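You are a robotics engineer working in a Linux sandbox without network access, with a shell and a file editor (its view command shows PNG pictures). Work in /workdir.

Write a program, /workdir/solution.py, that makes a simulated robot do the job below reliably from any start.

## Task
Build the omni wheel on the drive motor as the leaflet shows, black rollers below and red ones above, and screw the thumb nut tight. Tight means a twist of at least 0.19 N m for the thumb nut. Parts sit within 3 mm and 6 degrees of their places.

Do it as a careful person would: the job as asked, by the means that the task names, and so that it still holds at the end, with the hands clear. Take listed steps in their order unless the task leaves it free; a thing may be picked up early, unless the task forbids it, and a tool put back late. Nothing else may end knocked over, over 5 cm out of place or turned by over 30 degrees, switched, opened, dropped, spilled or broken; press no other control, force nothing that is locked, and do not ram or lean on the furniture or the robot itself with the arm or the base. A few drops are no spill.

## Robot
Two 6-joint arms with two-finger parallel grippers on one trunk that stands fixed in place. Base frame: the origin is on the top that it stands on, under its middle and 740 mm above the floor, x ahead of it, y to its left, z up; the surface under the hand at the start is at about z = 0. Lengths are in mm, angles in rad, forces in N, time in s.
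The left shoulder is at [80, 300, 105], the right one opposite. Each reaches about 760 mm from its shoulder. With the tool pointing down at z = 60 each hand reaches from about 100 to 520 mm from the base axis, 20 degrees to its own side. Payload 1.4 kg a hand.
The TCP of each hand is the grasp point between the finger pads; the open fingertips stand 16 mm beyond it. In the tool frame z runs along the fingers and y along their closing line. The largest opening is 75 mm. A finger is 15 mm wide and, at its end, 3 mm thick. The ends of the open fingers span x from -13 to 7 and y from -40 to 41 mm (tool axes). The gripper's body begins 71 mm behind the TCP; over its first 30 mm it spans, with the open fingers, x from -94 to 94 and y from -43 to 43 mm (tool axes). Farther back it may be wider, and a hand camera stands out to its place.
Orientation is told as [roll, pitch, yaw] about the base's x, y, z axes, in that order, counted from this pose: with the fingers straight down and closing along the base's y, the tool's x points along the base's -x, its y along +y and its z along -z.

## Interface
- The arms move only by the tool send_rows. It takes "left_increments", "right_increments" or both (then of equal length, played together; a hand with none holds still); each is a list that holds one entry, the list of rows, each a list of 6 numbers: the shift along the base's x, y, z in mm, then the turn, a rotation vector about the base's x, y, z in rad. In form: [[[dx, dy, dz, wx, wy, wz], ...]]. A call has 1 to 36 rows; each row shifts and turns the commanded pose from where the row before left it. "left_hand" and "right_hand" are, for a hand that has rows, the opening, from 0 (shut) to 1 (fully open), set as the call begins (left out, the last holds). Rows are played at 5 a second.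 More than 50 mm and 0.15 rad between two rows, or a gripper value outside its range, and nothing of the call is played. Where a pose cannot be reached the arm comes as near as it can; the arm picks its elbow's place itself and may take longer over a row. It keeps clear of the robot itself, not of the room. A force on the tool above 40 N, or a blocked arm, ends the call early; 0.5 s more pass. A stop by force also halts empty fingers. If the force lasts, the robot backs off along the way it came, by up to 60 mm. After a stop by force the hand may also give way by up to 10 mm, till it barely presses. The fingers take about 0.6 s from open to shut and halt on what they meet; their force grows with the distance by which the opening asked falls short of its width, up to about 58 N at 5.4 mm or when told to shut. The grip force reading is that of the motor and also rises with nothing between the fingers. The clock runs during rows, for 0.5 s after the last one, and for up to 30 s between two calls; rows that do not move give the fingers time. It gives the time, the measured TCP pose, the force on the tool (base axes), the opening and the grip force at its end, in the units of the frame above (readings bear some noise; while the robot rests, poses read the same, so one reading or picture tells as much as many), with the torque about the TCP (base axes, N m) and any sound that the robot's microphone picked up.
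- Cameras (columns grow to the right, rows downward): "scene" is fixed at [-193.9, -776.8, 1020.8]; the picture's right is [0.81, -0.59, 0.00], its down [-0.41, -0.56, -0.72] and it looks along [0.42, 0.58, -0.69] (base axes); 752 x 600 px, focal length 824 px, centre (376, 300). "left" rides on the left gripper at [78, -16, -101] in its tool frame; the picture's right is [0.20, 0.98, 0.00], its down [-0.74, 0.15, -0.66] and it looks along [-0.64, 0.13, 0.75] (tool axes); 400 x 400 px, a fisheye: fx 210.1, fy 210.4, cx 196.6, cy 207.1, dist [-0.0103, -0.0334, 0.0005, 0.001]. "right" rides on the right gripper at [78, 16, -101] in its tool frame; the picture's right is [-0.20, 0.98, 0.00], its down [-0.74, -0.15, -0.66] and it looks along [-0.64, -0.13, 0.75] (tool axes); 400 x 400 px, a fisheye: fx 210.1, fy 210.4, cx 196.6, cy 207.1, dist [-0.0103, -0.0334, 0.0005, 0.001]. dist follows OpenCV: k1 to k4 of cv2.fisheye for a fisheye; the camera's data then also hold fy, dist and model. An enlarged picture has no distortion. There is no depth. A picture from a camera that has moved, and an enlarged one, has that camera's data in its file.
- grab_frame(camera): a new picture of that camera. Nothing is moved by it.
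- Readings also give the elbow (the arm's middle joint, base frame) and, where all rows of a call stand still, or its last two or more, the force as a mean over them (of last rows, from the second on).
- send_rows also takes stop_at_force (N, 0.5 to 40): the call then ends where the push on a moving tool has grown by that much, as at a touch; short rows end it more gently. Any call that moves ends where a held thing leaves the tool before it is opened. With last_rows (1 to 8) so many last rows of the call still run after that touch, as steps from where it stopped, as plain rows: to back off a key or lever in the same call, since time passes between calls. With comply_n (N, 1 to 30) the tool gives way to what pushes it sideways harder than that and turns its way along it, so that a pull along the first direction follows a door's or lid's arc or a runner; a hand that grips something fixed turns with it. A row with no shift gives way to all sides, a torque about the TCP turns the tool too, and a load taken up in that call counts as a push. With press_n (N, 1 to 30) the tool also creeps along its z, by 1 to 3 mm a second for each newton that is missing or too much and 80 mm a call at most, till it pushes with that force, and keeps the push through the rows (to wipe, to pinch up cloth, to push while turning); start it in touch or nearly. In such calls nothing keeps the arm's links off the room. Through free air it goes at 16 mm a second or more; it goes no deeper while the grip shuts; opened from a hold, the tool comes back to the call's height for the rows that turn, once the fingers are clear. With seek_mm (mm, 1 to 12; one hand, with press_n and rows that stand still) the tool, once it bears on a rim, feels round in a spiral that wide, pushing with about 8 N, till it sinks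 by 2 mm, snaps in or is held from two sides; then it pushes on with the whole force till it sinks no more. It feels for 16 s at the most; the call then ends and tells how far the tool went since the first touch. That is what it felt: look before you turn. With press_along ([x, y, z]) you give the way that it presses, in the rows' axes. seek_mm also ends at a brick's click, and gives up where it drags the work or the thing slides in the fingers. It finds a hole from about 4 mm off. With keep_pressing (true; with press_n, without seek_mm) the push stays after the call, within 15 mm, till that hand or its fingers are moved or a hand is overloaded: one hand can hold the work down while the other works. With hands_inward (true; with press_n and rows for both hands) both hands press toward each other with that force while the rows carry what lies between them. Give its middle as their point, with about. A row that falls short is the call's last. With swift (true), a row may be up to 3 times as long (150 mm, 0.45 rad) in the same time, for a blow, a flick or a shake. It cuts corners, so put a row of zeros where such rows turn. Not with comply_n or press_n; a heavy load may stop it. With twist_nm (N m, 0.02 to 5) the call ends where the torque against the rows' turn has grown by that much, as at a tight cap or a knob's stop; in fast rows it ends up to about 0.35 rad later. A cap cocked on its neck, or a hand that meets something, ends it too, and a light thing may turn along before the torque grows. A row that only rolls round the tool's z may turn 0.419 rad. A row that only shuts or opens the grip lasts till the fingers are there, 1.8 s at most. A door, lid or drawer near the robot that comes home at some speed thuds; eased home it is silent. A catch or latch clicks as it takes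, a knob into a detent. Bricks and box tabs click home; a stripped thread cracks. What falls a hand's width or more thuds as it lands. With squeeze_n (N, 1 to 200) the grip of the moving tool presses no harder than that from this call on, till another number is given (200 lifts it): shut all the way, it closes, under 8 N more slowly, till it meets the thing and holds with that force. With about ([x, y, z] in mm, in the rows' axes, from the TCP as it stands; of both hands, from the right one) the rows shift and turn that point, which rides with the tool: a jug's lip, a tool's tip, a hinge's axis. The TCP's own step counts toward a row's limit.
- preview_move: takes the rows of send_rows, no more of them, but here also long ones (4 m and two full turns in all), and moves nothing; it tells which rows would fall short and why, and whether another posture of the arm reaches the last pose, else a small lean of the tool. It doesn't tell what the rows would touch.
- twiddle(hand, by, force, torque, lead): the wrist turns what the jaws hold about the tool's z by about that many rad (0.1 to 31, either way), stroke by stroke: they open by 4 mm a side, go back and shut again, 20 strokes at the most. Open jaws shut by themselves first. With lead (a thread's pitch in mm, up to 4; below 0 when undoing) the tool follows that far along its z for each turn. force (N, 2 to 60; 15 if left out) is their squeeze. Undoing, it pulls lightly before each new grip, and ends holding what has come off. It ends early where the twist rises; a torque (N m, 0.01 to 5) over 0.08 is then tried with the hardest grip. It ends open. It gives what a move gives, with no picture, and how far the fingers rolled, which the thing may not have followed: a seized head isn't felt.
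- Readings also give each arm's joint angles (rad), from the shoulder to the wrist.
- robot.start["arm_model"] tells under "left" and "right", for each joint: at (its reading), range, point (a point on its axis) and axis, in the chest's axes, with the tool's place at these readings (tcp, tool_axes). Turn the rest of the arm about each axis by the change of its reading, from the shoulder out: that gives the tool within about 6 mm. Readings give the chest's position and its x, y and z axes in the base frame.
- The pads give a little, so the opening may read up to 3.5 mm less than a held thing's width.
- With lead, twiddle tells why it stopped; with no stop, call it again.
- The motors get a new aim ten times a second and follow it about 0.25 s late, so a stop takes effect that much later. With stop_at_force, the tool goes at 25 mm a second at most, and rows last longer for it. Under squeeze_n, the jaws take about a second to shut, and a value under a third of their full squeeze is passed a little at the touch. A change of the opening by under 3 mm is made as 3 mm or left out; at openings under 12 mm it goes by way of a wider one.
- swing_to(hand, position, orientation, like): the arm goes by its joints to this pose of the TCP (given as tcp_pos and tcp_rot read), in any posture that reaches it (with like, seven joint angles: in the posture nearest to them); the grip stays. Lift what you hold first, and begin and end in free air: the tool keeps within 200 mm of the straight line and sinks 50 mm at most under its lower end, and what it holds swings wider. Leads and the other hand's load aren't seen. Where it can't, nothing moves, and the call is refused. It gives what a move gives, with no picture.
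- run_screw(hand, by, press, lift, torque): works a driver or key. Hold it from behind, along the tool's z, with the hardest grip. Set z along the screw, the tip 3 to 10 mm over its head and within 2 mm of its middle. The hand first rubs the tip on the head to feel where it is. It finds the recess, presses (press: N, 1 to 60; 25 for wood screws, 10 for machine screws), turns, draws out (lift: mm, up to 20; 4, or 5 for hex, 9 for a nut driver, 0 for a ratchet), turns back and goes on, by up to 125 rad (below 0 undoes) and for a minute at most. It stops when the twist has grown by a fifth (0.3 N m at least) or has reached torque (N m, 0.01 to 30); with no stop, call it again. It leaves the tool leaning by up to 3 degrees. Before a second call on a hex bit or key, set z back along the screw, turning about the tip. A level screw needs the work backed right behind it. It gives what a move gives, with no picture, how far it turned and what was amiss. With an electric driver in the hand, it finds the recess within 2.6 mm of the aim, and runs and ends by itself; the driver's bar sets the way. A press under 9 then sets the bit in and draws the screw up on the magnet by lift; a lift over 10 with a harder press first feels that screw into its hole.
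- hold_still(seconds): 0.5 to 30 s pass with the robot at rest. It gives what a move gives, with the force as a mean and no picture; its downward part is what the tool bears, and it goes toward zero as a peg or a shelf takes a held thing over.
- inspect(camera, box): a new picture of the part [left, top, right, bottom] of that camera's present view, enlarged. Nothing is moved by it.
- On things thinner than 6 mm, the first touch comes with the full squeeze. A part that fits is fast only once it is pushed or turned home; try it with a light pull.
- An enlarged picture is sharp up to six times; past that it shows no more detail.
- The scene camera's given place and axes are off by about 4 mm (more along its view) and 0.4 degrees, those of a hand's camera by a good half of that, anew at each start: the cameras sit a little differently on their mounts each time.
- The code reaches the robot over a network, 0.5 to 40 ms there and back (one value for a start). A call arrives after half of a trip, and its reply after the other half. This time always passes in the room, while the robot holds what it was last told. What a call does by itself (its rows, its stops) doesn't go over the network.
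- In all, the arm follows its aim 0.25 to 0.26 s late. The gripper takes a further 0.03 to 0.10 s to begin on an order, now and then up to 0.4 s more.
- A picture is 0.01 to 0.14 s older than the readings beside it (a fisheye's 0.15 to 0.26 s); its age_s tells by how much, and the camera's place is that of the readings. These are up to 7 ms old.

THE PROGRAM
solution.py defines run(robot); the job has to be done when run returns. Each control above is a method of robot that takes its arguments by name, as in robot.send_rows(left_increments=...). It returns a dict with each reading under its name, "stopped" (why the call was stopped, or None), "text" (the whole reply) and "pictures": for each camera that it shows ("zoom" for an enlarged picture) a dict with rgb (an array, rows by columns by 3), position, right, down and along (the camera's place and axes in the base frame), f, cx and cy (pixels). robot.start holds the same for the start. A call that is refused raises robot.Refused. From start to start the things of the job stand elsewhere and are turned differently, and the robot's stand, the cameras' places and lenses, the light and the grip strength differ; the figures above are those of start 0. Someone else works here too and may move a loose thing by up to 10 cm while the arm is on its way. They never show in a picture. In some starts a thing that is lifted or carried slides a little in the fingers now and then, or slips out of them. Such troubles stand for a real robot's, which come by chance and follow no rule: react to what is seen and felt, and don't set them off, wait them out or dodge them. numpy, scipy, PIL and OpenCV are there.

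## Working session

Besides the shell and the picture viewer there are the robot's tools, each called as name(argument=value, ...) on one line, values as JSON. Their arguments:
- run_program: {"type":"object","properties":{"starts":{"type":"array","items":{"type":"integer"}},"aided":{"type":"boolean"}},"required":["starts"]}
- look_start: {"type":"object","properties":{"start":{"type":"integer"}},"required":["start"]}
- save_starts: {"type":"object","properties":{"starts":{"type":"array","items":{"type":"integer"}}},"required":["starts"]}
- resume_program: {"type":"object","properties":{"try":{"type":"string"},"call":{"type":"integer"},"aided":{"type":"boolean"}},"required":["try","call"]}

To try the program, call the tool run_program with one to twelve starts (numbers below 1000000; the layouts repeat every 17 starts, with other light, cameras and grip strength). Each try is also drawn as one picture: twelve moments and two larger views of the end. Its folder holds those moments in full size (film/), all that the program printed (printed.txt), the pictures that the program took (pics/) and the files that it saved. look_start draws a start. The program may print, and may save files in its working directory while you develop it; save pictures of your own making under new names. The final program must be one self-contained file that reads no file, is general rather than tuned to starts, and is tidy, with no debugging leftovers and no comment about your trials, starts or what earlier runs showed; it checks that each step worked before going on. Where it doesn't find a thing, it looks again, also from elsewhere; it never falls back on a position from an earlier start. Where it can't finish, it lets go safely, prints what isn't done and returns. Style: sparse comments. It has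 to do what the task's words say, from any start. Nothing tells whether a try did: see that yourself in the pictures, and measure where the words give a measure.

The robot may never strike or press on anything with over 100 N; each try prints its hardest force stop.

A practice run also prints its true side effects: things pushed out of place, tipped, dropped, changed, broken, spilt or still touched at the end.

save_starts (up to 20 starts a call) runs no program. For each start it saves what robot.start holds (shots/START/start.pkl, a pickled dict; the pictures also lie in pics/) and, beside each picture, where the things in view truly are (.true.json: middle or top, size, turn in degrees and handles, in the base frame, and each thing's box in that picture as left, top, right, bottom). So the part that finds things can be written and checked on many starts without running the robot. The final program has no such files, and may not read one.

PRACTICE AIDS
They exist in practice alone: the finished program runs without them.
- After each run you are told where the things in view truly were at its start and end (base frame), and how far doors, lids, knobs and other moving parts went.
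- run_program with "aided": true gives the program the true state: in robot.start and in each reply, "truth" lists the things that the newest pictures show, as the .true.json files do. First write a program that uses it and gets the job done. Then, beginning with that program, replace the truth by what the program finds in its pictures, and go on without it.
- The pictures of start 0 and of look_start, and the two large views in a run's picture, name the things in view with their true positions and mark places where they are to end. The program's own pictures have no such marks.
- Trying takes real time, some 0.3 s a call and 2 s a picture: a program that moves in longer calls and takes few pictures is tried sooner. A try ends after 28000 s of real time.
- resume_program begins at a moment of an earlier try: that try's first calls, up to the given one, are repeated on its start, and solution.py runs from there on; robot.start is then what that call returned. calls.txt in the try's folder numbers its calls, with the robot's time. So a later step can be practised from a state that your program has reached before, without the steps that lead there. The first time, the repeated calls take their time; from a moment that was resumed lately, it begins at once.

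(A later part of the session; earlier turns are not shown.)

```bash
cd /workdir/dev; cat src/a_base.py src/b_shapes.py
```

```text
"""Builds the omni wheel on the drive motor: white plate, black rollers, blue plate, red rollers, yellow plate, nut."""
import collections
import contextlib
import functools
import itertools

import cv2
import numpy as np
from scipy import ndimage
from scipy.spatial import ConvexHull, cKDTree
from scipy.spatial.transform import Rotation

DEG = np.pi / 180
UP = np.array([0.0, 0.0, 1.0])
DOWN = np.diag([-1.0, 1.0, -1.0])


# ---------------------------------------------------------------- poses

def unit(v):
    v = np.asarray(v, float)
    return v / np.maximum(np.linalg.norm(v, axis=-1, keepdims=True), 1e-12)


def rot(v):
    return cv2.Rodrigues(np.array(v, float))[0]


def rotvec(R):
    return Rotation.from_matrix(R).as_rotvec()


def pose(p=(0, 0, 0), R=None):
    T = np.eye(4)
    T[:3, 3] = p
    if R is not None:
        T[:3, :3] = R
    return T


def upright(p, yaw=0.0):
    return pose(p, rot([0, 0, yaw]))


def turned(axis, angle):
    return pose(R=rot(np.eye(3)[axis] * angle))


def inv(T):
    return pose(-T[:3, :3].T @ T[:3, 3], T[:3, :3].T)


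def apply(T, P):
    return np.asarray(P, float) @ T[:3, :3].T + T[:3, 3]


def shifted(T, d):
    return pose(T[:3, 3] + d, T[:3, :3])


def nudged(T, x):
    return pose(T[:3, 3] + x[:3], rot(x[3:]) @ T[:3, :3])


def offset(A, B):
    """The shift and the turn that lead from pose B to pose A."""
    return np.r_[A[:3, 3] - B[:3, 3], rotvec(A[:3, :3] @ B[:3, :3].T)]


def yaw_of(T):
    return np.arctan2(T[1, 0] - T[0, 1], T[0, 0] + T[1, 1])


def tilt_of(T):
    return np.arccos(np.clip(T[2, 2], -1, 1))


def wrap(a, period=2 * np.pi):
    return (a + period / 2) % period - period / 2


def turn_between(a, b):
    axis = np.cross(a, b)
    return rot(unit(axis) * np.arctan2(np.linalg.norm(axis), np.dot(a, b)))


def norm(v):
    return np.linalg.norm(v, axis=-1)


# ---------------------------------------------------------------- shapes

class Solid:
    """A convex piece, with its outward planes and its edges cut into short lengths."""

    def __init__(self, points, colour=None, drawn=True):
        points = np.asarray(points, float)
        hull = ConvexHull(points)
        self.colour, self.points = colour, points[hull.vertices]
        self.planes = np.unique(hull.equations.round(5), axis=0)
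        self.middle = (points.min(0) + points.max(0)) / 2
        self.radius = norm(points - self.middle).max()
        self.triangles = points[hull.simplices]
        self.edges = []
        if not drawn:
            return
        normals = hull.equations[:, :3]
        for i, (corners, others) in enumerate(zip(hull.simplices, hull.neighbors)):
            for k, j in enumerate(others):
                if j > i and normals[i] @ normals[j] < 0.99999:
                    a, b = points[np.delete(corners, k)]
                    n = int(np.ceil(norm(b - a) / 2.0))
                    self.edges += [[a + (b - a) * (m + 0.5) / n, (b - a) / n, normals[i], normals[j]]
                                   for m in range(n)]

    def outside(self, P):
        """How far points lie outside (a lower bound), negative within."""
        return (P @ self.planes[:, :3].T + self.planes[:, 3]).max(-1)

    def blocks(self, eye, P):
        ray = P - eye
        t = np.clip((ray @ (self.middle - eye)) / (ray * ray).sum(1), 0, 1)
        near = np.flatnonzero(norm(eye + t[:, None] * ray - self.middle) < self.radius)
        hit = np.zeros(len(P), bool)
        slope = ray[near] @ self.planes[:, :3].T
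        slope[np.abs(slope) < 1e-9] = 1e-9
        t = -(self.planes[:, :3] @ eye + self.planes[:, 3]) / slope
        enter = np.where(slope < 0, t, 0).max(1, initial=0)
        hit[near] = enter < np.where(slope > 0, t, 1).min(1, initial=1)
        return hit


class Shape:
    """A union of convex pieces; only the edges that lie on its surface are kept."""

    def __init__(self, solids):
        self.solids = solids
        edges = np.array([e for s in solids for e in s.edges]).reshape(-1, 4, 3)
        colour = np.array([s.colour for s in solids for _ in s.edges], object)
        p, n1, n2 = edges[:, 0], edges[:, 2], edges[:, 3]
        split = unit(n1 - n2)
        a, b = (self.outside(p + 0.25 * unit(n + k * split)) < 0 for n, k in ((n1, 3), (n2, -3)))
        a, b = a | (self.outside(p + 0.2 * (n1 - 0.5 * n2)) < 0), b | (self.outside(p + 0.2 * (n2 - 0.5 * n1)) < 0)
        sharp = (n1 * n2).sum(1) < 0.85
        keep = (self.outside(p + 0.1 * unit(n1 + n2)) > 0) & ~(sharp & (a | b))
        self.p, self.t, self.n1, self.n2 = edges[keep].transpose(1, 0, 2)
        self.sharp, self.colour = sharp[keep], colour[keep]
        self.points = np.concatenate([s.points for s in solids])

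    def outside(self, P):
        return np.min([s.outside(P) for s in self.solids], 0)

    def blocks(self, eye, P):
        return np.any([s.blocks(eye, P) for s in self.solids], 0)

    @functools.lru_cache(None)
    def skin(self, step):
        """Points about a step apart on the surface."""
        found = []
        for corners in np.concatenate([s.triangles for s in self.solids]):
            n = int(norm(corners - np.roll(corners, 1, 0)).max() / step * 1.3) + 1
            i, j = np.triu_indices(n + 1)
            found.append(np.c_[i, j - i, n - j] @ corners / n)
        P = np.concatenate(found)
        return P[np.unique((P / step).round().astype(int), axis=0, return_index=True)[1]]


def ring(r, z, n=40):
    a = np.arange(n) * 2 * np.pi / n
    return np.c_[r * np.cos(a), r * np.sin(a), np.full(n, z)]


def lathe(profile, n=40):
    return np.concatenate([ring(r, z, n) for r, z in profile])


def prism(outline, z0, z1, yaw=0.0):
    return apply(upright([0, 0, 0], yaw), [[x, y, z] for x, y in outline for z in (z0, z1)])


def box(x0, x1, y0, y1, z0, z1):
    return np.array(list(itertools.product((x0, x1), (y0, y1), (z0, z1))), float)


def rounded_box(hx, hy, z0, z1, r):
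    a = np.linspace(0, np.pi / 2, 5)
    cap = np.array([[np.cos(u) * np.cos(v), np.sin(u) * np.cos(v), np.sin(v)] for u in a for v in a])
    corner = r * np.unique(cap.round(9), axis=0) + [hx - r, hy - r, (z1 - z0) / 2 - r]
    return np.concatenate([corner * s for s in box(-1, 1, -1, 1, -1, 1)]) + [0, 0, (z0 + z1) / 2]


HOLE, HUB, SEAT_RADIUS = 8.3, 17.0, 46.0
QUARTERS = np.arange(4) * np.pi / 2


def hub(z0, z1, colour):
    a = np.linspace(-np.pi / 4, np.pi / 4, 11)
    outline = [(HOLE, -HOLE), (HOLE, HOLE)] + list(zip(HUB * np.cos(a), HUB * np.sin(a)))
    return [Solid(prism(outline, z0, z1, q), colour) for q in QUARTERS]


def star(z0, z1, yaw, colour, notched):
    """Four arms with wedge-shaped heads; at yaw 0 they lie on the diagonals."""
    rim = [(52.4, 21), (52.4, 26.5), (48.5, 33.9), (41, 41), (21, 21)]
    spoke = [(13, -6.5), (13, 6.5), (38, 6.5), (38, -6.5)]
    pieces = []
    for q in QUARTERS + yaw:
        pieces.append(prism(spoke, z0, z1, q + np.pi / 4))
        for flip in (1, -1):
            half = [prism(rim, z0, z1 - 6 if notched else z1)]
            if notched:
                half += [prism([(51.6, 27.7), (48.5, 33.9), (41, 41), (27.7, 27.7)], z1 - 6, z1),
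                         np.r_[prism([(21, 21), (41.3, 21), (41.3, 27.7), (27.7, 27.7)], z1 - 6, z1),
                               box(42, 43, 21, 27.7, z1 - 6, z1 - 1.8)],
                         np.r_[box(50.6, 52.4, 21, 26.5, z1 - 6, z1), box(49, 50, 21, 26.5, z1 - 6, z1 - 1.8)]]
            pieces += [apply(upright([0, 0, 0], q), h if flip > 0 else h[:, [1, 0, 2]]) for h in half]
    return [Solid(p, colour) for p in pieces]


def roller(colour):
    x = np.linspace(-20, 20, 11)
    barrel = lathe(zip(np.sqrt(60 ** 2 - x ** 2) - SEAT_RADIUS, x), 32)
    pin = lathe([(2.1, -26.5), (2.5, -26.1), (2.5, 26.1), (2.1, 26.5)], 16)
    return Shape([Solid(barrel[:, [2, 0, 1]], colour), Solid(pin[:, [2, 0, 1]], "steel")])


COLLAR_TOP, SQUARE_TOP, SHAFT_TOP = 80.0, 126.5, 143.0


def motor():
    square = np.r_[box(-8, 8, -8, 8, 79, 123.8), box(-5.9, 5.9, -5.9, 5.9, SQUARE_TOP, SQUARE_TOP)]
    return Shape([Solid(rounded_box(64.8, 59.8, 0, 12.4, 2), "grey"),
                  Solid(rounded_box(29, 29, 9, 56, 2.8), "black"),
                  Solid(rounded_box(30.2, 30.2, 49.3, 66, 5), "steel"),
                  Solid(lathe([(16.8, 63), (16.8, 79.3)]), "steel"),
                  Solid(square, "steel"),
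                  Solid(lathe([(4.7, SQUARE_TOP), (4.7, 140), (4, SHAFT_TOP)], 24), "steel")])


def nut(*profiles):
    wedges = [np.concatenate([np.r_[ring(r, z)[:6], ring(5.6, z, 8)[:2]] for r, z in profile]) for profile in profiles]
    return Shape([Solid(apply(turned(2, k * np.pi / 4), wedge), "brass") for wedge in wedges for k in range(8)])


def rack():
    posts = [box(x + e - 2.5, x + e + 2.5, y - 7, y + 7, 4, 26) for x, y in RACK_SEATS for e in (-24, 24)]
    return Shape([Solid(box(-85, 85, -98, 98, 0, 4), "grey")] + [Solid(p, "grey", False) for p in posts])


def finger():
    """The finger on the +y side with the hand shut, in the tool's frame."""
    cuts = [np.r_[box(x0, x1, y0, y0 + 0.8, z, z), box(x0 + 0.9, x1 - 1.1, y1, y1, z, z)] for z, x0, x1, y0, y1 in (
        (16, -5.4, 5, 0, 2.9), (14.8, -6.4, 6, 0, 3.2), (0.6, -19.2, 6.7, 0, 5.1), (-20, -36, 8.1, 1.1, 8.9),
        (-32, -50, 9.5, 1.3, 14), (-48, -88, 11, 1.5, 21), (-58, -94, 12, 1.5, 22))]
    return Shape([Solid(np.r_[a, b], "black", a[0, 2] > 0) for a, b in zip(cuts, cuts[1:])])


def palm():
    return Shape([Solid(p, None, False) for p in (box(-94, 6, -43, 43, -90, -68), box(-94, -30, -25, 25, -68, -58),
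                                                  lathe([(32, -90), (32, -200)], 12) - [44, 0, 0])])


def fittings():
    """The hand camera on its bracket, and the box opposite."""
    bracket = np.r_[box(70, 85, -24, 24, -125, -110), box(-20, -5, -8, 8, -175, -160)]
    return Shape([Solid(p, None, False) for p in (box(61, 95, -33, 33, -125, -85), bracket,
                                                  box(-112, -70, -20, 20, -135, -90))])


RIM, BOSS = [(17.8, 4), (17.8, 16)], [(10.9, 0), (10.9, 4.5)]
RACK_SEATS = list(itertools.product((-45, 45), (-75, -25, 25, 75)))
MAST = np.array([[0.0, 0, 60], [-165, 0, 540]])
FINGER, PALM, FITTINGS = finger(), palm(), fittings()
LINK = Shape([Solid(lathe([(50, 0), (50, 264)], 12), None, False)])
SHEET = Shape([Solid([(x, y + e, z) for x in (-210, 210) for y, z in ((-71, -134), (71, 134)) for e in (0, 2)], "grey")])
SHAPES = {
    "white": Shape(hub(0, 12, "white") + star(0, 12, 0, "white", True)),
    "blue": Shape(hub(0, 28, "blue") + star(0, 7, 0, "blue", False) + star(16, 28, np.pi / 4, "blue", True)),
    "yellow": Shape(hub(0, 7, "yellow") + star(0, 7, np.pi / 4, "yellow", False)),
    "black": roller("black"),
    "red": roller("red"),
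    "nut": nut(RIM),
    "motor": motor(),
    "rack": rack(),
    "leaflet": Shape([Solid([(x, y, z) for x in (-210, 210) for y, z in ((-97, 0), (45, 268), (97, 0))], None, False)]),
    "mast": Shape([Solid(lathe([(52, 0), (52, 65)], 12), None, False),
                   Solid(np.concatenate([ring(24, 0, 8) + end for end in MAST]), None, False)]),
}
CLOSE_UPS = SHAPES | {"nut": nut([(18.05, 4), (18.05, 15.4), (17.45, 16)], BOSS)}
WHOLE_NUT = nut(RIM, BOSS)
OVER = pose(20 * UP) @ turned(0, np.pi)  # turns the nut over and leaves its rim in place


def resting(name, lean):
    """A part that touches the table and leans by so many degrees."""
    T = turned(1, lean * DEG)
    return shifted(T, -apply(T, CLOSE_UPS[name].points)[:, 2].min() * UP)


def settled(T):
    """How the nut comes to rest from this pose: the right way up, on its rim, or upside down."""
    lean = 90 * np.digitize(tilt_of(T) / DEG, (65, 115))
    return upright(T[:3, 3] * [1, 1, 0], np.arctan2(T[1, 2], T[0, 2])) @ resting("nut", lean)
```

```bash
cd /workdir/dev; cat src/c_fit.py src/d_kin.py
```

```text
# ---------------------------------------------------------------- pictures and model fitting

def ramp(x, a, b):
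    return np.clip((x - a) / (b - a), 0, 1)


def tint_of(rgb):
    """The camera's colour cast and brightness, from the green table top."""
    level = np.log(rgb[::3, ::3].reshape(-1, 3) + 8.0)
    red, green, blue = level.T
    table = (2 * green - red - blue > 0.2) & (green > np.maximum(red, blue) + 0.04) & (green > 3.9)
    return np.median(level[table], 0) + [0.16, 0, 0.13] if table.sum() > 50 else np.full(3, 5.0)


def likeness(rgb, tint, name, faded=1.0):
    """How well pixels suit a colour, or that colour faded by glare, from 0 to 1."""
    level = np.log(rgb + 8.0) - tint
    u, w, bright = faded * (level[..., 0] - level[..., 1]), faded * (level[..., 2] - level[..., 1]), level.max(-1)
    if name == "blue":
        return ramp(w - u, 0.25, 0.5) * ramp(w, 0.1, 0.25)
    if name == "yellow":
        return ramp(w, -0.42, -0.62) * ramp(u, 0.65, 0.45) * ramp(u, -0.05, 0.08)
    if name == "brass":
        return ramp(w, -0.22, -0.4) * ramp(u, -0.12, -0.02)
    if name == "red":
        return ramp(u, 0.4, 0.7) * ramp(w, -0.5, -0.3)
    if name == "green":
        return ramp(u + w, -0.12, -0.22) * ramp(np.abs(u - w), 0.3, 0.18)
    if name == "black":
        return ramp(bright, -0.45, -0.75) * ramp(np.hypot(u, w), 0.3, 0.18)
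    if name == "steel":
        return ramp(np.hypot(u, w), 0.4, 0.25)
    neutral = ramp(np.hypot(u, w), 0.18, 0.1)
    return neutral * ramp(bright, -0.25, 0.15) if name == "white" else neutral


class View:
    """A picture with its camera; T takes the camera's axes (right, down, along) into the base frame."""

    def __init__(self, data, tint=None, fixed=False):
        self.rgb, self.fixed = np.ascontiguousarray(data["rgb"]), fixed
        self.tint = tint_of(self.rgb) if tint is None else tint
        axes = np.array([data["right"], data["down"], data["along"]], float).T
        self.T = pose(data["position"], rot(rotvec(axes)))
        self.f = np.array([data["f"], data.get("fy", data["f"])], float)
        self.c = np.array([data["cx"], data["cy"]], float) - 0.5
        self.k = np.array(data["dist"], float) if data.get("model") == "fisheye" else None
        self.size = np.array(self.rgb.shape[1::-1])
        self.smooth = cv2.GaussianBlur(self.rgb.astype(np.float32), (0, 0), 0.7)

    @property
    def eye(self):
        return self.T[:3, 3]

    def project(self, P):
        d = (np.asarray(P, float) - self.eye) @ self.T[:3, :3]
        if self.k is None:
            return d[..., :2] / np.maximum(d[..., 2:], 1e-3) * self.f + self.c
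        r = np.maximum(norm(d[..., :2]), 1e-9)
        a = np.minimum(np.arctan2(r, d[..., 2]), 1.4)
        a = a * np.polyval(np.r_[self.k[::-1], 1], a * a)
        return d[..., :2] * (a / r)[..., None] * self.f + self.c

    def inside(self, uv, margin=2):
        ok = ((uv >= margin) & (uv <= self.size - 1 - margin)).all(-1)
        return ok if self.k is None else ok & (norm(uv - self.c) < 1.02 * self.f[0] - margin)

    def sample(self, uv):
        flat = np.clip(uv, -9, 9999).reshape(-1, uv.shape[-2], 2).astype(np.float32)
        out = cv2.remap(self.smooth, flat, None, cv2.INTER_LINEAR, borderMode=cv2.BORDER_REPLICATE)
        return out.reshape(uv.shape[:-1] + (3,))

    def shows(self, P, colour):
        """How well the picture suits a colour at these points; 0 outside it."""
        uv = self.project(P)
        return likeness(self.sample(uv), self.tint, colour) * self.inside(uv)


def visible_edges(view, items, blockers=(), limit=500):
    """Points on the visible edges of the (shape, pose) items: place, direction, outward side, outline, colour."""
    found = []
    for shape, T in items:
        eye = apply(inv(T), view.eye)
        to_eye = unit(eye - shape.p)
        f1, f2 = (to_eye * shape.n1).sum(1), (to_eye * shape.n2).sum(1)
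        outline = f1 * f2 < 0
        k = outline | (shape.sharp & (f1 > 0.08) & (f2 > 0.08))
        R = T[:3, :3]
        found.append((apply(T, shape.p[k]), shape.t[k] @ R.T, unit(shape.n1[k] + shape.n2[k]) @ R.T,
                      outline[k], shape.colour[k]))
    p, t, out, outline, colour = (np.concatenate(x) for x in zip(*found))
    uv = view.project(p)
    length = np.minimum(norm(view.project(p + t) - uv), 50) * view.inside(uv, 3)
    step = max(length.sum() / (2 * limit), 2.0)
    k = np.flatnonzero(np.diff(np.floor(np.cumsum(length) / step), prepend=0) > 0)
    for shape, T in list(items) + list(blockers):
        if len(k):
            k = k[~shape.blocks(apply(inv(T), view.eye), apply(inv(T), p[k] + 0.15 * out[k]))]
    return p[k], unit(t[k]), out[k], outline[k], colour[k]


class Probe:
    """Search lines across the model's edges in one view, with the picture's edge strength along them."""

    def __init__(self, view, items, blockers, reach, limit):
        self.view = view
        self.p, t, out, self.outline, self.colour = visible_edges(view, items, blockers, limit)
        if len(self.p) < 4:
            self.p = self.p[:0]
            return
        self.uv = view.project(self.p)
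        along = unit(view.project(self.p + 0.1 * t) - self.uv)
        n = np.c_[-along[:, 1], along[:, 0]]
        self.n = n * np.where(((view.project(self.p + 0.1 * out) - self.uv) * n).sum(1) < 0, -1, 1)[:, None]
        steps = np.arange(-reach - 3, reach + 4)
        line = self.uv[:, None] + steps[None, :, None] * self.n[:, None]
        rgb = sum(view.sample(line + s * along[:, None]) for s in (-1.3, 0, 1.3)) / 3
        level = np.log(rgb + 14)
        change = level[:, 2:] - level[:, :-2]
        grey = change.mean(2, keepdims=True)
        slope = np.sqrt(grey[..., 0] ** 2 + 2 * ((change - grey) ** 2).sum(2))
        left, mid, right = slope[:, 1:-3], slope[:, 2:-2], slope[:, 3:-1]
        peak = (mid > left) & (mid >= right) & view.inside(line[:, 3:-3])
        self.at = steps[3:-3] + np.clip(0.5 * (left - right) / np.minimum(left - 2 * mid + right, -1e-9), -0.5, 0.5)
        height = mid - 0.5 * np.minimum(slope[:, :-4], slope[:, 4:])
        self.strength = peak * np.clip((height - 0.025) / 0.09, 0, 1)
        for name in set(self.colour):
            k = self.colour == name
            like = likeness(rgb[k], view.tint, name)
            if name in ("blue", "red", "yellow", "brass"):
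                like = np.maximum(like, 0.8 * likeness(rgb[k], view.tint, name, 2.2))
            inner = np.maximum(like[:, :-6], like[:, 1:-5])
            outer = np.minimum(like[:, 5:-1], like[:, 6:])
            if name == "white":
                inner = np.maximum(inner, 0.6 * likeness(rgb[k], view.tint, "grey")[:, 1:-5])
            self.strength[k] *= inner * np.where(self.outline[k, None], 1 - 0.5 * outer, 0.2 + 0.5 * outer)

    def match(self, points, sigma):
        """For each line: how far along it the likely edge lies from the point, and how sure that is."""
        gap = self.at - ((self.view.project(points) - self.uv) * self.n).sum(1)[:, None]
        w = self.strength * np.exp(-0.5 * (gap / sigma) ** 2)
        total = w.sum(1)
        return (w * gap).sum(1) / (total + 1e-9), total / (total + 0.25)


class Fit:
    def __init__(self, T, score, count):
        self.T, self.score, self.count = T, score, count
        self.merit = score * min(count / 80, 1)


def fit(views, parts, T, prior=None, blockers=(), reaches=(16, 8, 4), limit=400):
    """Moves the rigid set of (shape, pose) parts from pose T till its edges lie on those of the pictures.

    prior is (pose, 6 x 6 information matrix) for shift and turn in the frame of the fit.
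    """
    home, stiffness = prior or (T, np.diag([1 / 30.0 ** 2] * 3 + [1 / 0.3 ** 2] * 3))
    score, count = 0.0, 0
    for reach in reaches:
        probes = [Probe(v, [(s, T @ L) for s, L in parts], blockers, reach, limit) for v in views]
        probes = [(p, apply(inv(T), p.p)) for p in probes if len(p.p)]
        if not probes:
            return Fit(T, 0.0, 0)
        for sigma in np.maximum(reach * np.array([0.55, 0.45, 0.35, 0.27, 0.2, 0.2]), 0.8):
            H, g = stiffness.copy(), stiffness @ offset(home, T)
            for probe, local in probes:
                P = apply(T, local)
                gap, w = probe.match(P, sigma)
                uv = probe.view.project(P)
                J = np.stack([((probe.view.project(P + 0.05 * e) - uv) * probe.n).sum(1) / 0.05 for e in np.eye(3)], 1)
                J = np.c_[J, np.cross(P - T[:3, 3], J)]
                w = w / (10 * sigma ** 2)
                H += J.T @ (J * w[:, None])
                g += J.T @ (w * gap)
            T = nudged(T, np.linalg.solve(H, g))
        sure = np.concatenate([probe.match(apply(T, local), 1.0)[1] for probe, local in probes])
        score, count = sure.mean() / 0.8, len(sure)
    return Fit(T, score, count)


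# ---------------------------------------------------------------- searching a picture

CELL = 2.5
SEARCH = {  # colour, height of the outline over the table, over the part's origin, yaws to try
    "white": ("white", 15, 10, np.arange(0, 90, 7.5)),
    "blue": ("blue", 26, 22, np.arange(0, 90, 7.5)),
    "yellow": ("yellow", 19, 6, np.arange(0, 90, 7.5)),
    "black": ("black", 14, 0, np.arange(0, 180, 15)),
    "red": ("red", 14, 0, np.arange(0, 180, 15)),
    "nut": ("yellow", 11, 11, [0]),
    "motor": ("grey", 6, 6, np.arange(0, 180, 7.5)),
    "rack": ("grey", 4, 4, np.arange(0, 180, 7.5)),
}


@functools.lru_cache(None)
def stencils(name):
    """The thing's outline from above at each yaw: positive within, negative in a band around it."""
    shape, made = SHAPES[name], []
    n = int(norm(shape.points[:, :2]).max() / CELL) + 7
    for yaw in SEARCH[name][3]:
        mask = np.zeros((2 * n + 1, 2 * n + 1), np.uint8)
        for solid in shape.solids:
            if solid.colour != "steel":
                xy = apply(upright([0, 0, 0], yaw * DEG), solid.points)[:, 1::-1] / CELL + n
                cv2.fillConvexPoly(mask, cv2.convexHull((16 * xy).round().astype(np.int32)), 1, shift=4)
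        within, around = ndimage.distance_transform_edt(mask), ndimage.distance_transform_edt(1 - mask)
        within, around = (within > 1) & (within < 9), (around > 1) & (around < 6)
        made.append((within / within.sum() - around / around.sum()).astype(np.float32))
    return made


def hunt(view, name, middle=(300, 0), reach=650, count=4, floor=0.0):
    """Rough poses at which the picture, laid out on the table, looks like the thing; the best first."""
    colour, z, lift, yaws = SEARCH[name]
    steps = np.arange(-reach - 90, reach + 90, CELL)
    P = np.stack(np.meshgrid(middle[0] + steps, middle[1] + steps, [floor + z], indexing="ij"), -1)[:, :, 0]
    like = view.shows(P, colour)
    if colour == "grey":
        like = np.maximum(like, 0.6 * view.inside(view.project(P))) * (1 - view.shows(P, "green"))
    scores = np.array([cv2.filter2D(like.astype(np.float32), -1, k) for k in stencils(name)])
    best = scores.max(0) * (norm(P[..., :2] - middle[:2]) < reach)
    peaks = np.argwhere((best == ndimage.maximum_filter(best, 13)) & (best > 0.2))
    peaks = sorted(map(tuple, peaks), key=lambda ij: -best[ij])[:count]
    return [upright(P[i, j] - lift * UP, yaws[scores[:, i, j].argmax()] * DEG) for i, j in peaks]


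def spread(mm, degrees):
    """An information matrix for a pose that is known to about so much."""
    return np.diag(1 / np.r_[np.broadcast_to(mm, 3), np.broadcast_to(degrees, 3) * DEG] ** 2)


def scattered(T, rings, step=11.0):
    return [shifted(T, d) for k in range(rings + 1) for d in ring(k * step, 0, max(6 * k, 1))]


def lookalikes(name, T, riders=()):
    if name == "nut":
        return [T] + [T @ turned(2, a * DEG) @ resting(name, 90) @ pose(-10 * UP) for a in range(0, 180, 30)]
    square = (0, 90, 180, 270) if riders else (0, 90)
    angles = {"blue": (0, 22.5, 45, 67.5), "motor": square, "rack": square, "red": (0, 40, -40), "black": (0, 40, -40)}
    return [T @ upright([0, 0, 0], a * DEG) for a in angles.get(name, [0])]


def pointings(T):
    """A roller at this place, pointing every way: lying, or leaning on something."""
    return [upright(T[:3, 3], a * DEG) @ pose(R=rot([0, lean, 0])) for a in range(0, 180, 30) for lean in (0, 0.7, -0.7)]


def lock_on(view, name, starts, blockers=(), riders=()):
    """Fits a thing from each of some rough poses, and gives the best fit."""
    pivot = pose(90 * UP * (name == "motor"))
    parts = [(s, inv(pivot) @ L) for s, L in [(SHAPES[name], np.eye(4)), *riders]]
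    here = (starts[0] @ pivot)[:3, 3]
    wide = np.clip(9 * norm(view.project(here + view.T[:3, 0]) - view.project(here)), 4, 24)
    reaches = np.geomspace(wide, 3, 3).round().astype(int)
    tilt = 1 if view.fixed and name in ("motor", "rack", "nut") else 8
    known = spread([15, 15, 6 if view.fixed else 12], [tilt, tilt, 20])
    best = max((fit([view], parts, T @ pivot, (T @ pivot, known), blockers, reaches, 150) for T in starts),
               key=lambda f: f.merit)
    for _ in range(2):
        best = fit([view], parts, best.T, (shifted(best.T, (here[2] - best.T[2, 3]) * UP), known), blockers, reaches[1:])
    best.T = best.T @ inv(pivot)
    return best


def slipped(X, tool):
    """Poses that a held part may have slid or swung to between the pads."""
    pads = shifted(tool, 12 * tool[:3, 2])
    slid = [shifted(X, tool[:3, :3] @ d[[0, 2, 1]]) for k in range(3) for d in ring(4 * k, 0, max(6 * k, 1))]
    swung = [shifted(pads @ pose(R=rot([0, a * DEG, 0])) @ inv(pads) @ X, -drop * UP)
             for a in (-40, -25, -12, 12, 25, 40) for drop in (0, 5)]
    return slid + swung


def find_near(view, name, T, blockers, riders):
    """Finds a thing about where it is thought to be, or else within a hand's breadth of there."""
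    best = lock_on(view, name, scattered(T, 3 if name in ("motor", "rack") else 2), blockers, riders)
    if name in ROLLERS:
        other = lock_on(view, name, pointings(best.T), blockers)
        best = other if other.merit > best.merit + 0.05 else best
    if best.merit > 0.65:
        return best
    starts = [[shifted(S, z * UP) for z in (16, -16) for S in scattered(T, 3, 14)]]
    starts += [[S for L in lookalikes(name, rough, riders) for S in scattered(L, 1)]
               for rough in [best.T] + hunt(view, name, T[:3, 3], 130, 3)]
    return max([best] + [lock_on(view, name, some, blockers, riders) for some in starts],
               key=lambda f: f.merit - norm(f.T[:3, 3] - T[:3, 3]) / 1000 - abs(yaw_of(inv(T) @ f.T)) / 40)


def grounded(view, p, z):
    """The point at the same bearing and distance from the camera, but at a known height."""
    d, drop = p - view.eye, z - view.eye[2]
    return view.eye + unit(d * [1, 1, 0]) * np.sqrt(max(d @ d - drop ** 2, 1)) + drop * UP


DRAWINGS = {  # the leaflet's main blots by colour: right and up from the middle of the sheet, radius
    (0.7, 0.7, 0.7): [(-52, 22, 28), (48, 20, 26), (152, 20, 26), (-152, -108, 28), (-50, -110, 28)],
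    (0.35, 0.35, 0.35): [(-150, 22, 34), (48, 62, 24), (55, -105, 36)],
    (0.2, 0.3, 0.55): [(152, 63, 26), (182, 105, 12)],
    (0.7, 0.45, 0.5): [(-153, -68, 24), (-115, -26, 12)],
    (0.7, 0.4, 0.2): [(-50, -70, 18), (-53, -26, 13), (52, -55, 31), (152, -90, 47)],
}


def leaflet_match(view, places, step):
    """How well the picture agrees with the leaflet standing at each of the places (x, y, z, yaw)."""
    u, v = (a.ravel() for a in np.meshgrid(np.arange(-200, 201, step), np.arange(135, -170, -step)))
    ink = np.where(v[:, None] < -152, [0.55, 0.7, 0.58], 1.0)
    for colour, blots in DRAWINGS.items():
        for a, b, r in blots:
            ink[np.hypot(u - a, v - b) < r] = colour
    y, z, c, s = -97 + 0.47 * (v + 152), 0.88 * (v + 152), np.cos(places[:, 3:]), np.sin(places[:, 3:])
    uv = view.project(places[:, None, :3] + np.stack(np.broadcast_arrays(c * u - s * y, s * u + c * y, z), -1))
    w = view.inside(uv)[..., None] + 1e-6
    seen, ink = (x - (w * x).sum(1, keepdims=True) / w.sum(1, keepdims=True)
                 for x in (np.log(view.sample(uv) + 14), np.log(ink)[None]))
    seen, ink = (w * (x - 0.6 * x.mean(2, keepdims=True)) for x in (seen, ink))
    size = (seen ** 2).sum((1, 2)) * (ink ** 2).sum((1, 2)) + 1e-3
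    return (seen * ink).sum((1, 2)) * np.sqrt(w.mean((1, 2)) / size)


def find_leaflet(view):
    """Finds the leaflet, which faces the middle of the table, by its drawings and then by its edges."""
    places = np.array([(x, y, z, np.arctan2(y, x - 250) - np.pi / 2 + a * DEG)
                       for x in range(150, 851, 25) for y in range(-550, 551, 25) if 200 < np.hypot(x - 250, y) < 620
                       for z in ([0] if view.fixed else range(-44, 45, 22)) for a in range(-56, 57, 7)])
    rng = np.random.default_rng(0)
    for step, keep, sway in ((50, 1500, 0), (25, 30, 0), (12, 8, 12), (12, 4, 8), (12, 1, 4)):
        more = np.repeat(places, 40 if sway else 0, 0)
        places = np.r_[places, rng.normal(more, sway * np.array([1, 1, 0.1 if view.fixed else 1, 0.005]))]
        scores = np.concatenate([leaflet_match(view, places[k:k + 3000], step) for k in range(0, len(places), 3000)])
        places = places[np.argsort(-scores)[:keep]]
    middle = pose([0, -25, 134])
    T = upright(places[0, :3], places[0, 3]) @ middle
    known = spread([30, 30, 4], [0.5, 0.5, 8]) if view.fixed else spread(40, 8)
    found = fit([view], [(SHEET, np.eye(4))], T, (T, known), (), (12, 8, 5, 3))
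    T = upright(grounded(view, found.T[:3, 3], middle[2, 3]), yaw_of(found.T)) @ inv(middle)
    return Fit(T, min(found.score, 1.6 * scores.max()), found.count)


# ---------------------------------------------------------------- kinematics

def turns(axis, angles):
    return Rotation.from_rotvec(np.outer(angles, np.eye(3)[axis])).as_matrix()


class Chain:
    """One arm: base yaw, three pitch joints, wrist yaw and roll. Works on arrays of postures and poses."""

    def __init__(self, model, chest):
        self.used = [i for i, axis in enumerate(model["axis"]) if np.any(axis)]
        self.low, self.high = np.array(model["range"])[self.used].T
        self.zero = np.array([0, 0, 0, 0, np.pi / 2, 0])
        points, axes, T = [], [], chest
        for k, straight in zip(self.used, self.zero):
            p, a = np.array(model["point"][k]), unit(model["axis"][k])
            points.append(apply(T, p))
            axes.append(T[:3, :3] @ a)
            R = rot(a * (straight - model["at"][k]))
            T = T @ pose(p - R @ p, R)
        self.sign = np.sign(np.array(axes)[range(6), [2, 1, 1, 1, 0, 2]])
        self.foot = points[0] * [1, 1, 0]
        wrist = np.array([points[5][0], points[5][1], points[4][2]])
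        self.links = np.diff([self.foot, points[1], points[2], points[3], wrist, apply(T, model["tcp"])], axis=0)

    def frames(self, q):
        """The tool's poses and the places of shoulder, elbow, wrist joint, wrist centre and TCP."""
        a = (np.atleast_2d(q) - self.zero) * self.sign
        stages = [turns(2, a[:, 0])]
        for k in (1, 2, 3):
            stages.append(stages[-1] @ turns(1, a[:, k]))
        stages.append(stages[-1] @ turns(0, a[:, 4]) @ turns(2, a[:, 5]))
        points = self.foot + np.cumsum([R @ link for R, link in zip(stages, self.links)], 0).swapaxes(0, 1)
        T = np.tile(np.eye(4), (len(a), 1, 1))
        T[:, :3, :3], T[:, :3, 3] = stages[-1], points[:, -1]
        return (T, points) if np.ndim(q) == 2 else (T[0], points[0])

    def forward(self, q):
        return self.frames(q)[0]

    def solve(self, poses):
        """Joint angles, without regard to the limits; a pose out of reach gets a stretched elbow."""
        T = np.reshape(poses, (-1, 4, 4))
        w = T[:, :3, 3] - T[:, :3, :3] @ self.links[4] - self.foot
        heading = np.arctan2(w[:, 1], w[:, 0])
        M = turns(2, -heading) @ T[:, :3, :3]
        pitch = wrap(np.arctan2(M[:, 0, 2], M[:, 2, 2]) - 2) + 2
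        shoulder, upper, fore, last = (complex(z, x) for x, _, z in self.links[:4])
        d = w[:, 2] + 1j * norm(w[:, :2]) - shoulder - last * np.exp(1j * pitch)
        bend = np.arccos(np.clip((abs(d) ** 2 - abs(upper) ** 2 - abs(fore) ** 2) / (2 * abs(upper * fore)), -1, 1))
        elbow = bend - np.angle(fore / upper)
        lift = np.angle(d / (upper + fore * np.exp(1j * elbow)))
        a = np.c_[heading, lift, elbow, pitch - lift - elbow, -np.arcsin(np.clip(M[:, 1, 2], -1, 1)),
                  np.arctan2(M[:, 1, 0], M[:, 1, 1])]
        q = a * self.sign + self.zero
        return q if np.ndim(poses) == 3 else q[0]

    def slack(self, q):
        """The least room to a joint limit, or to an elbow that is all but stretched."""
        return np.minimum(np.minimum(q - self.low, self.high - q).min(-1), (q[..., 2] - 0.5) / 2)
```

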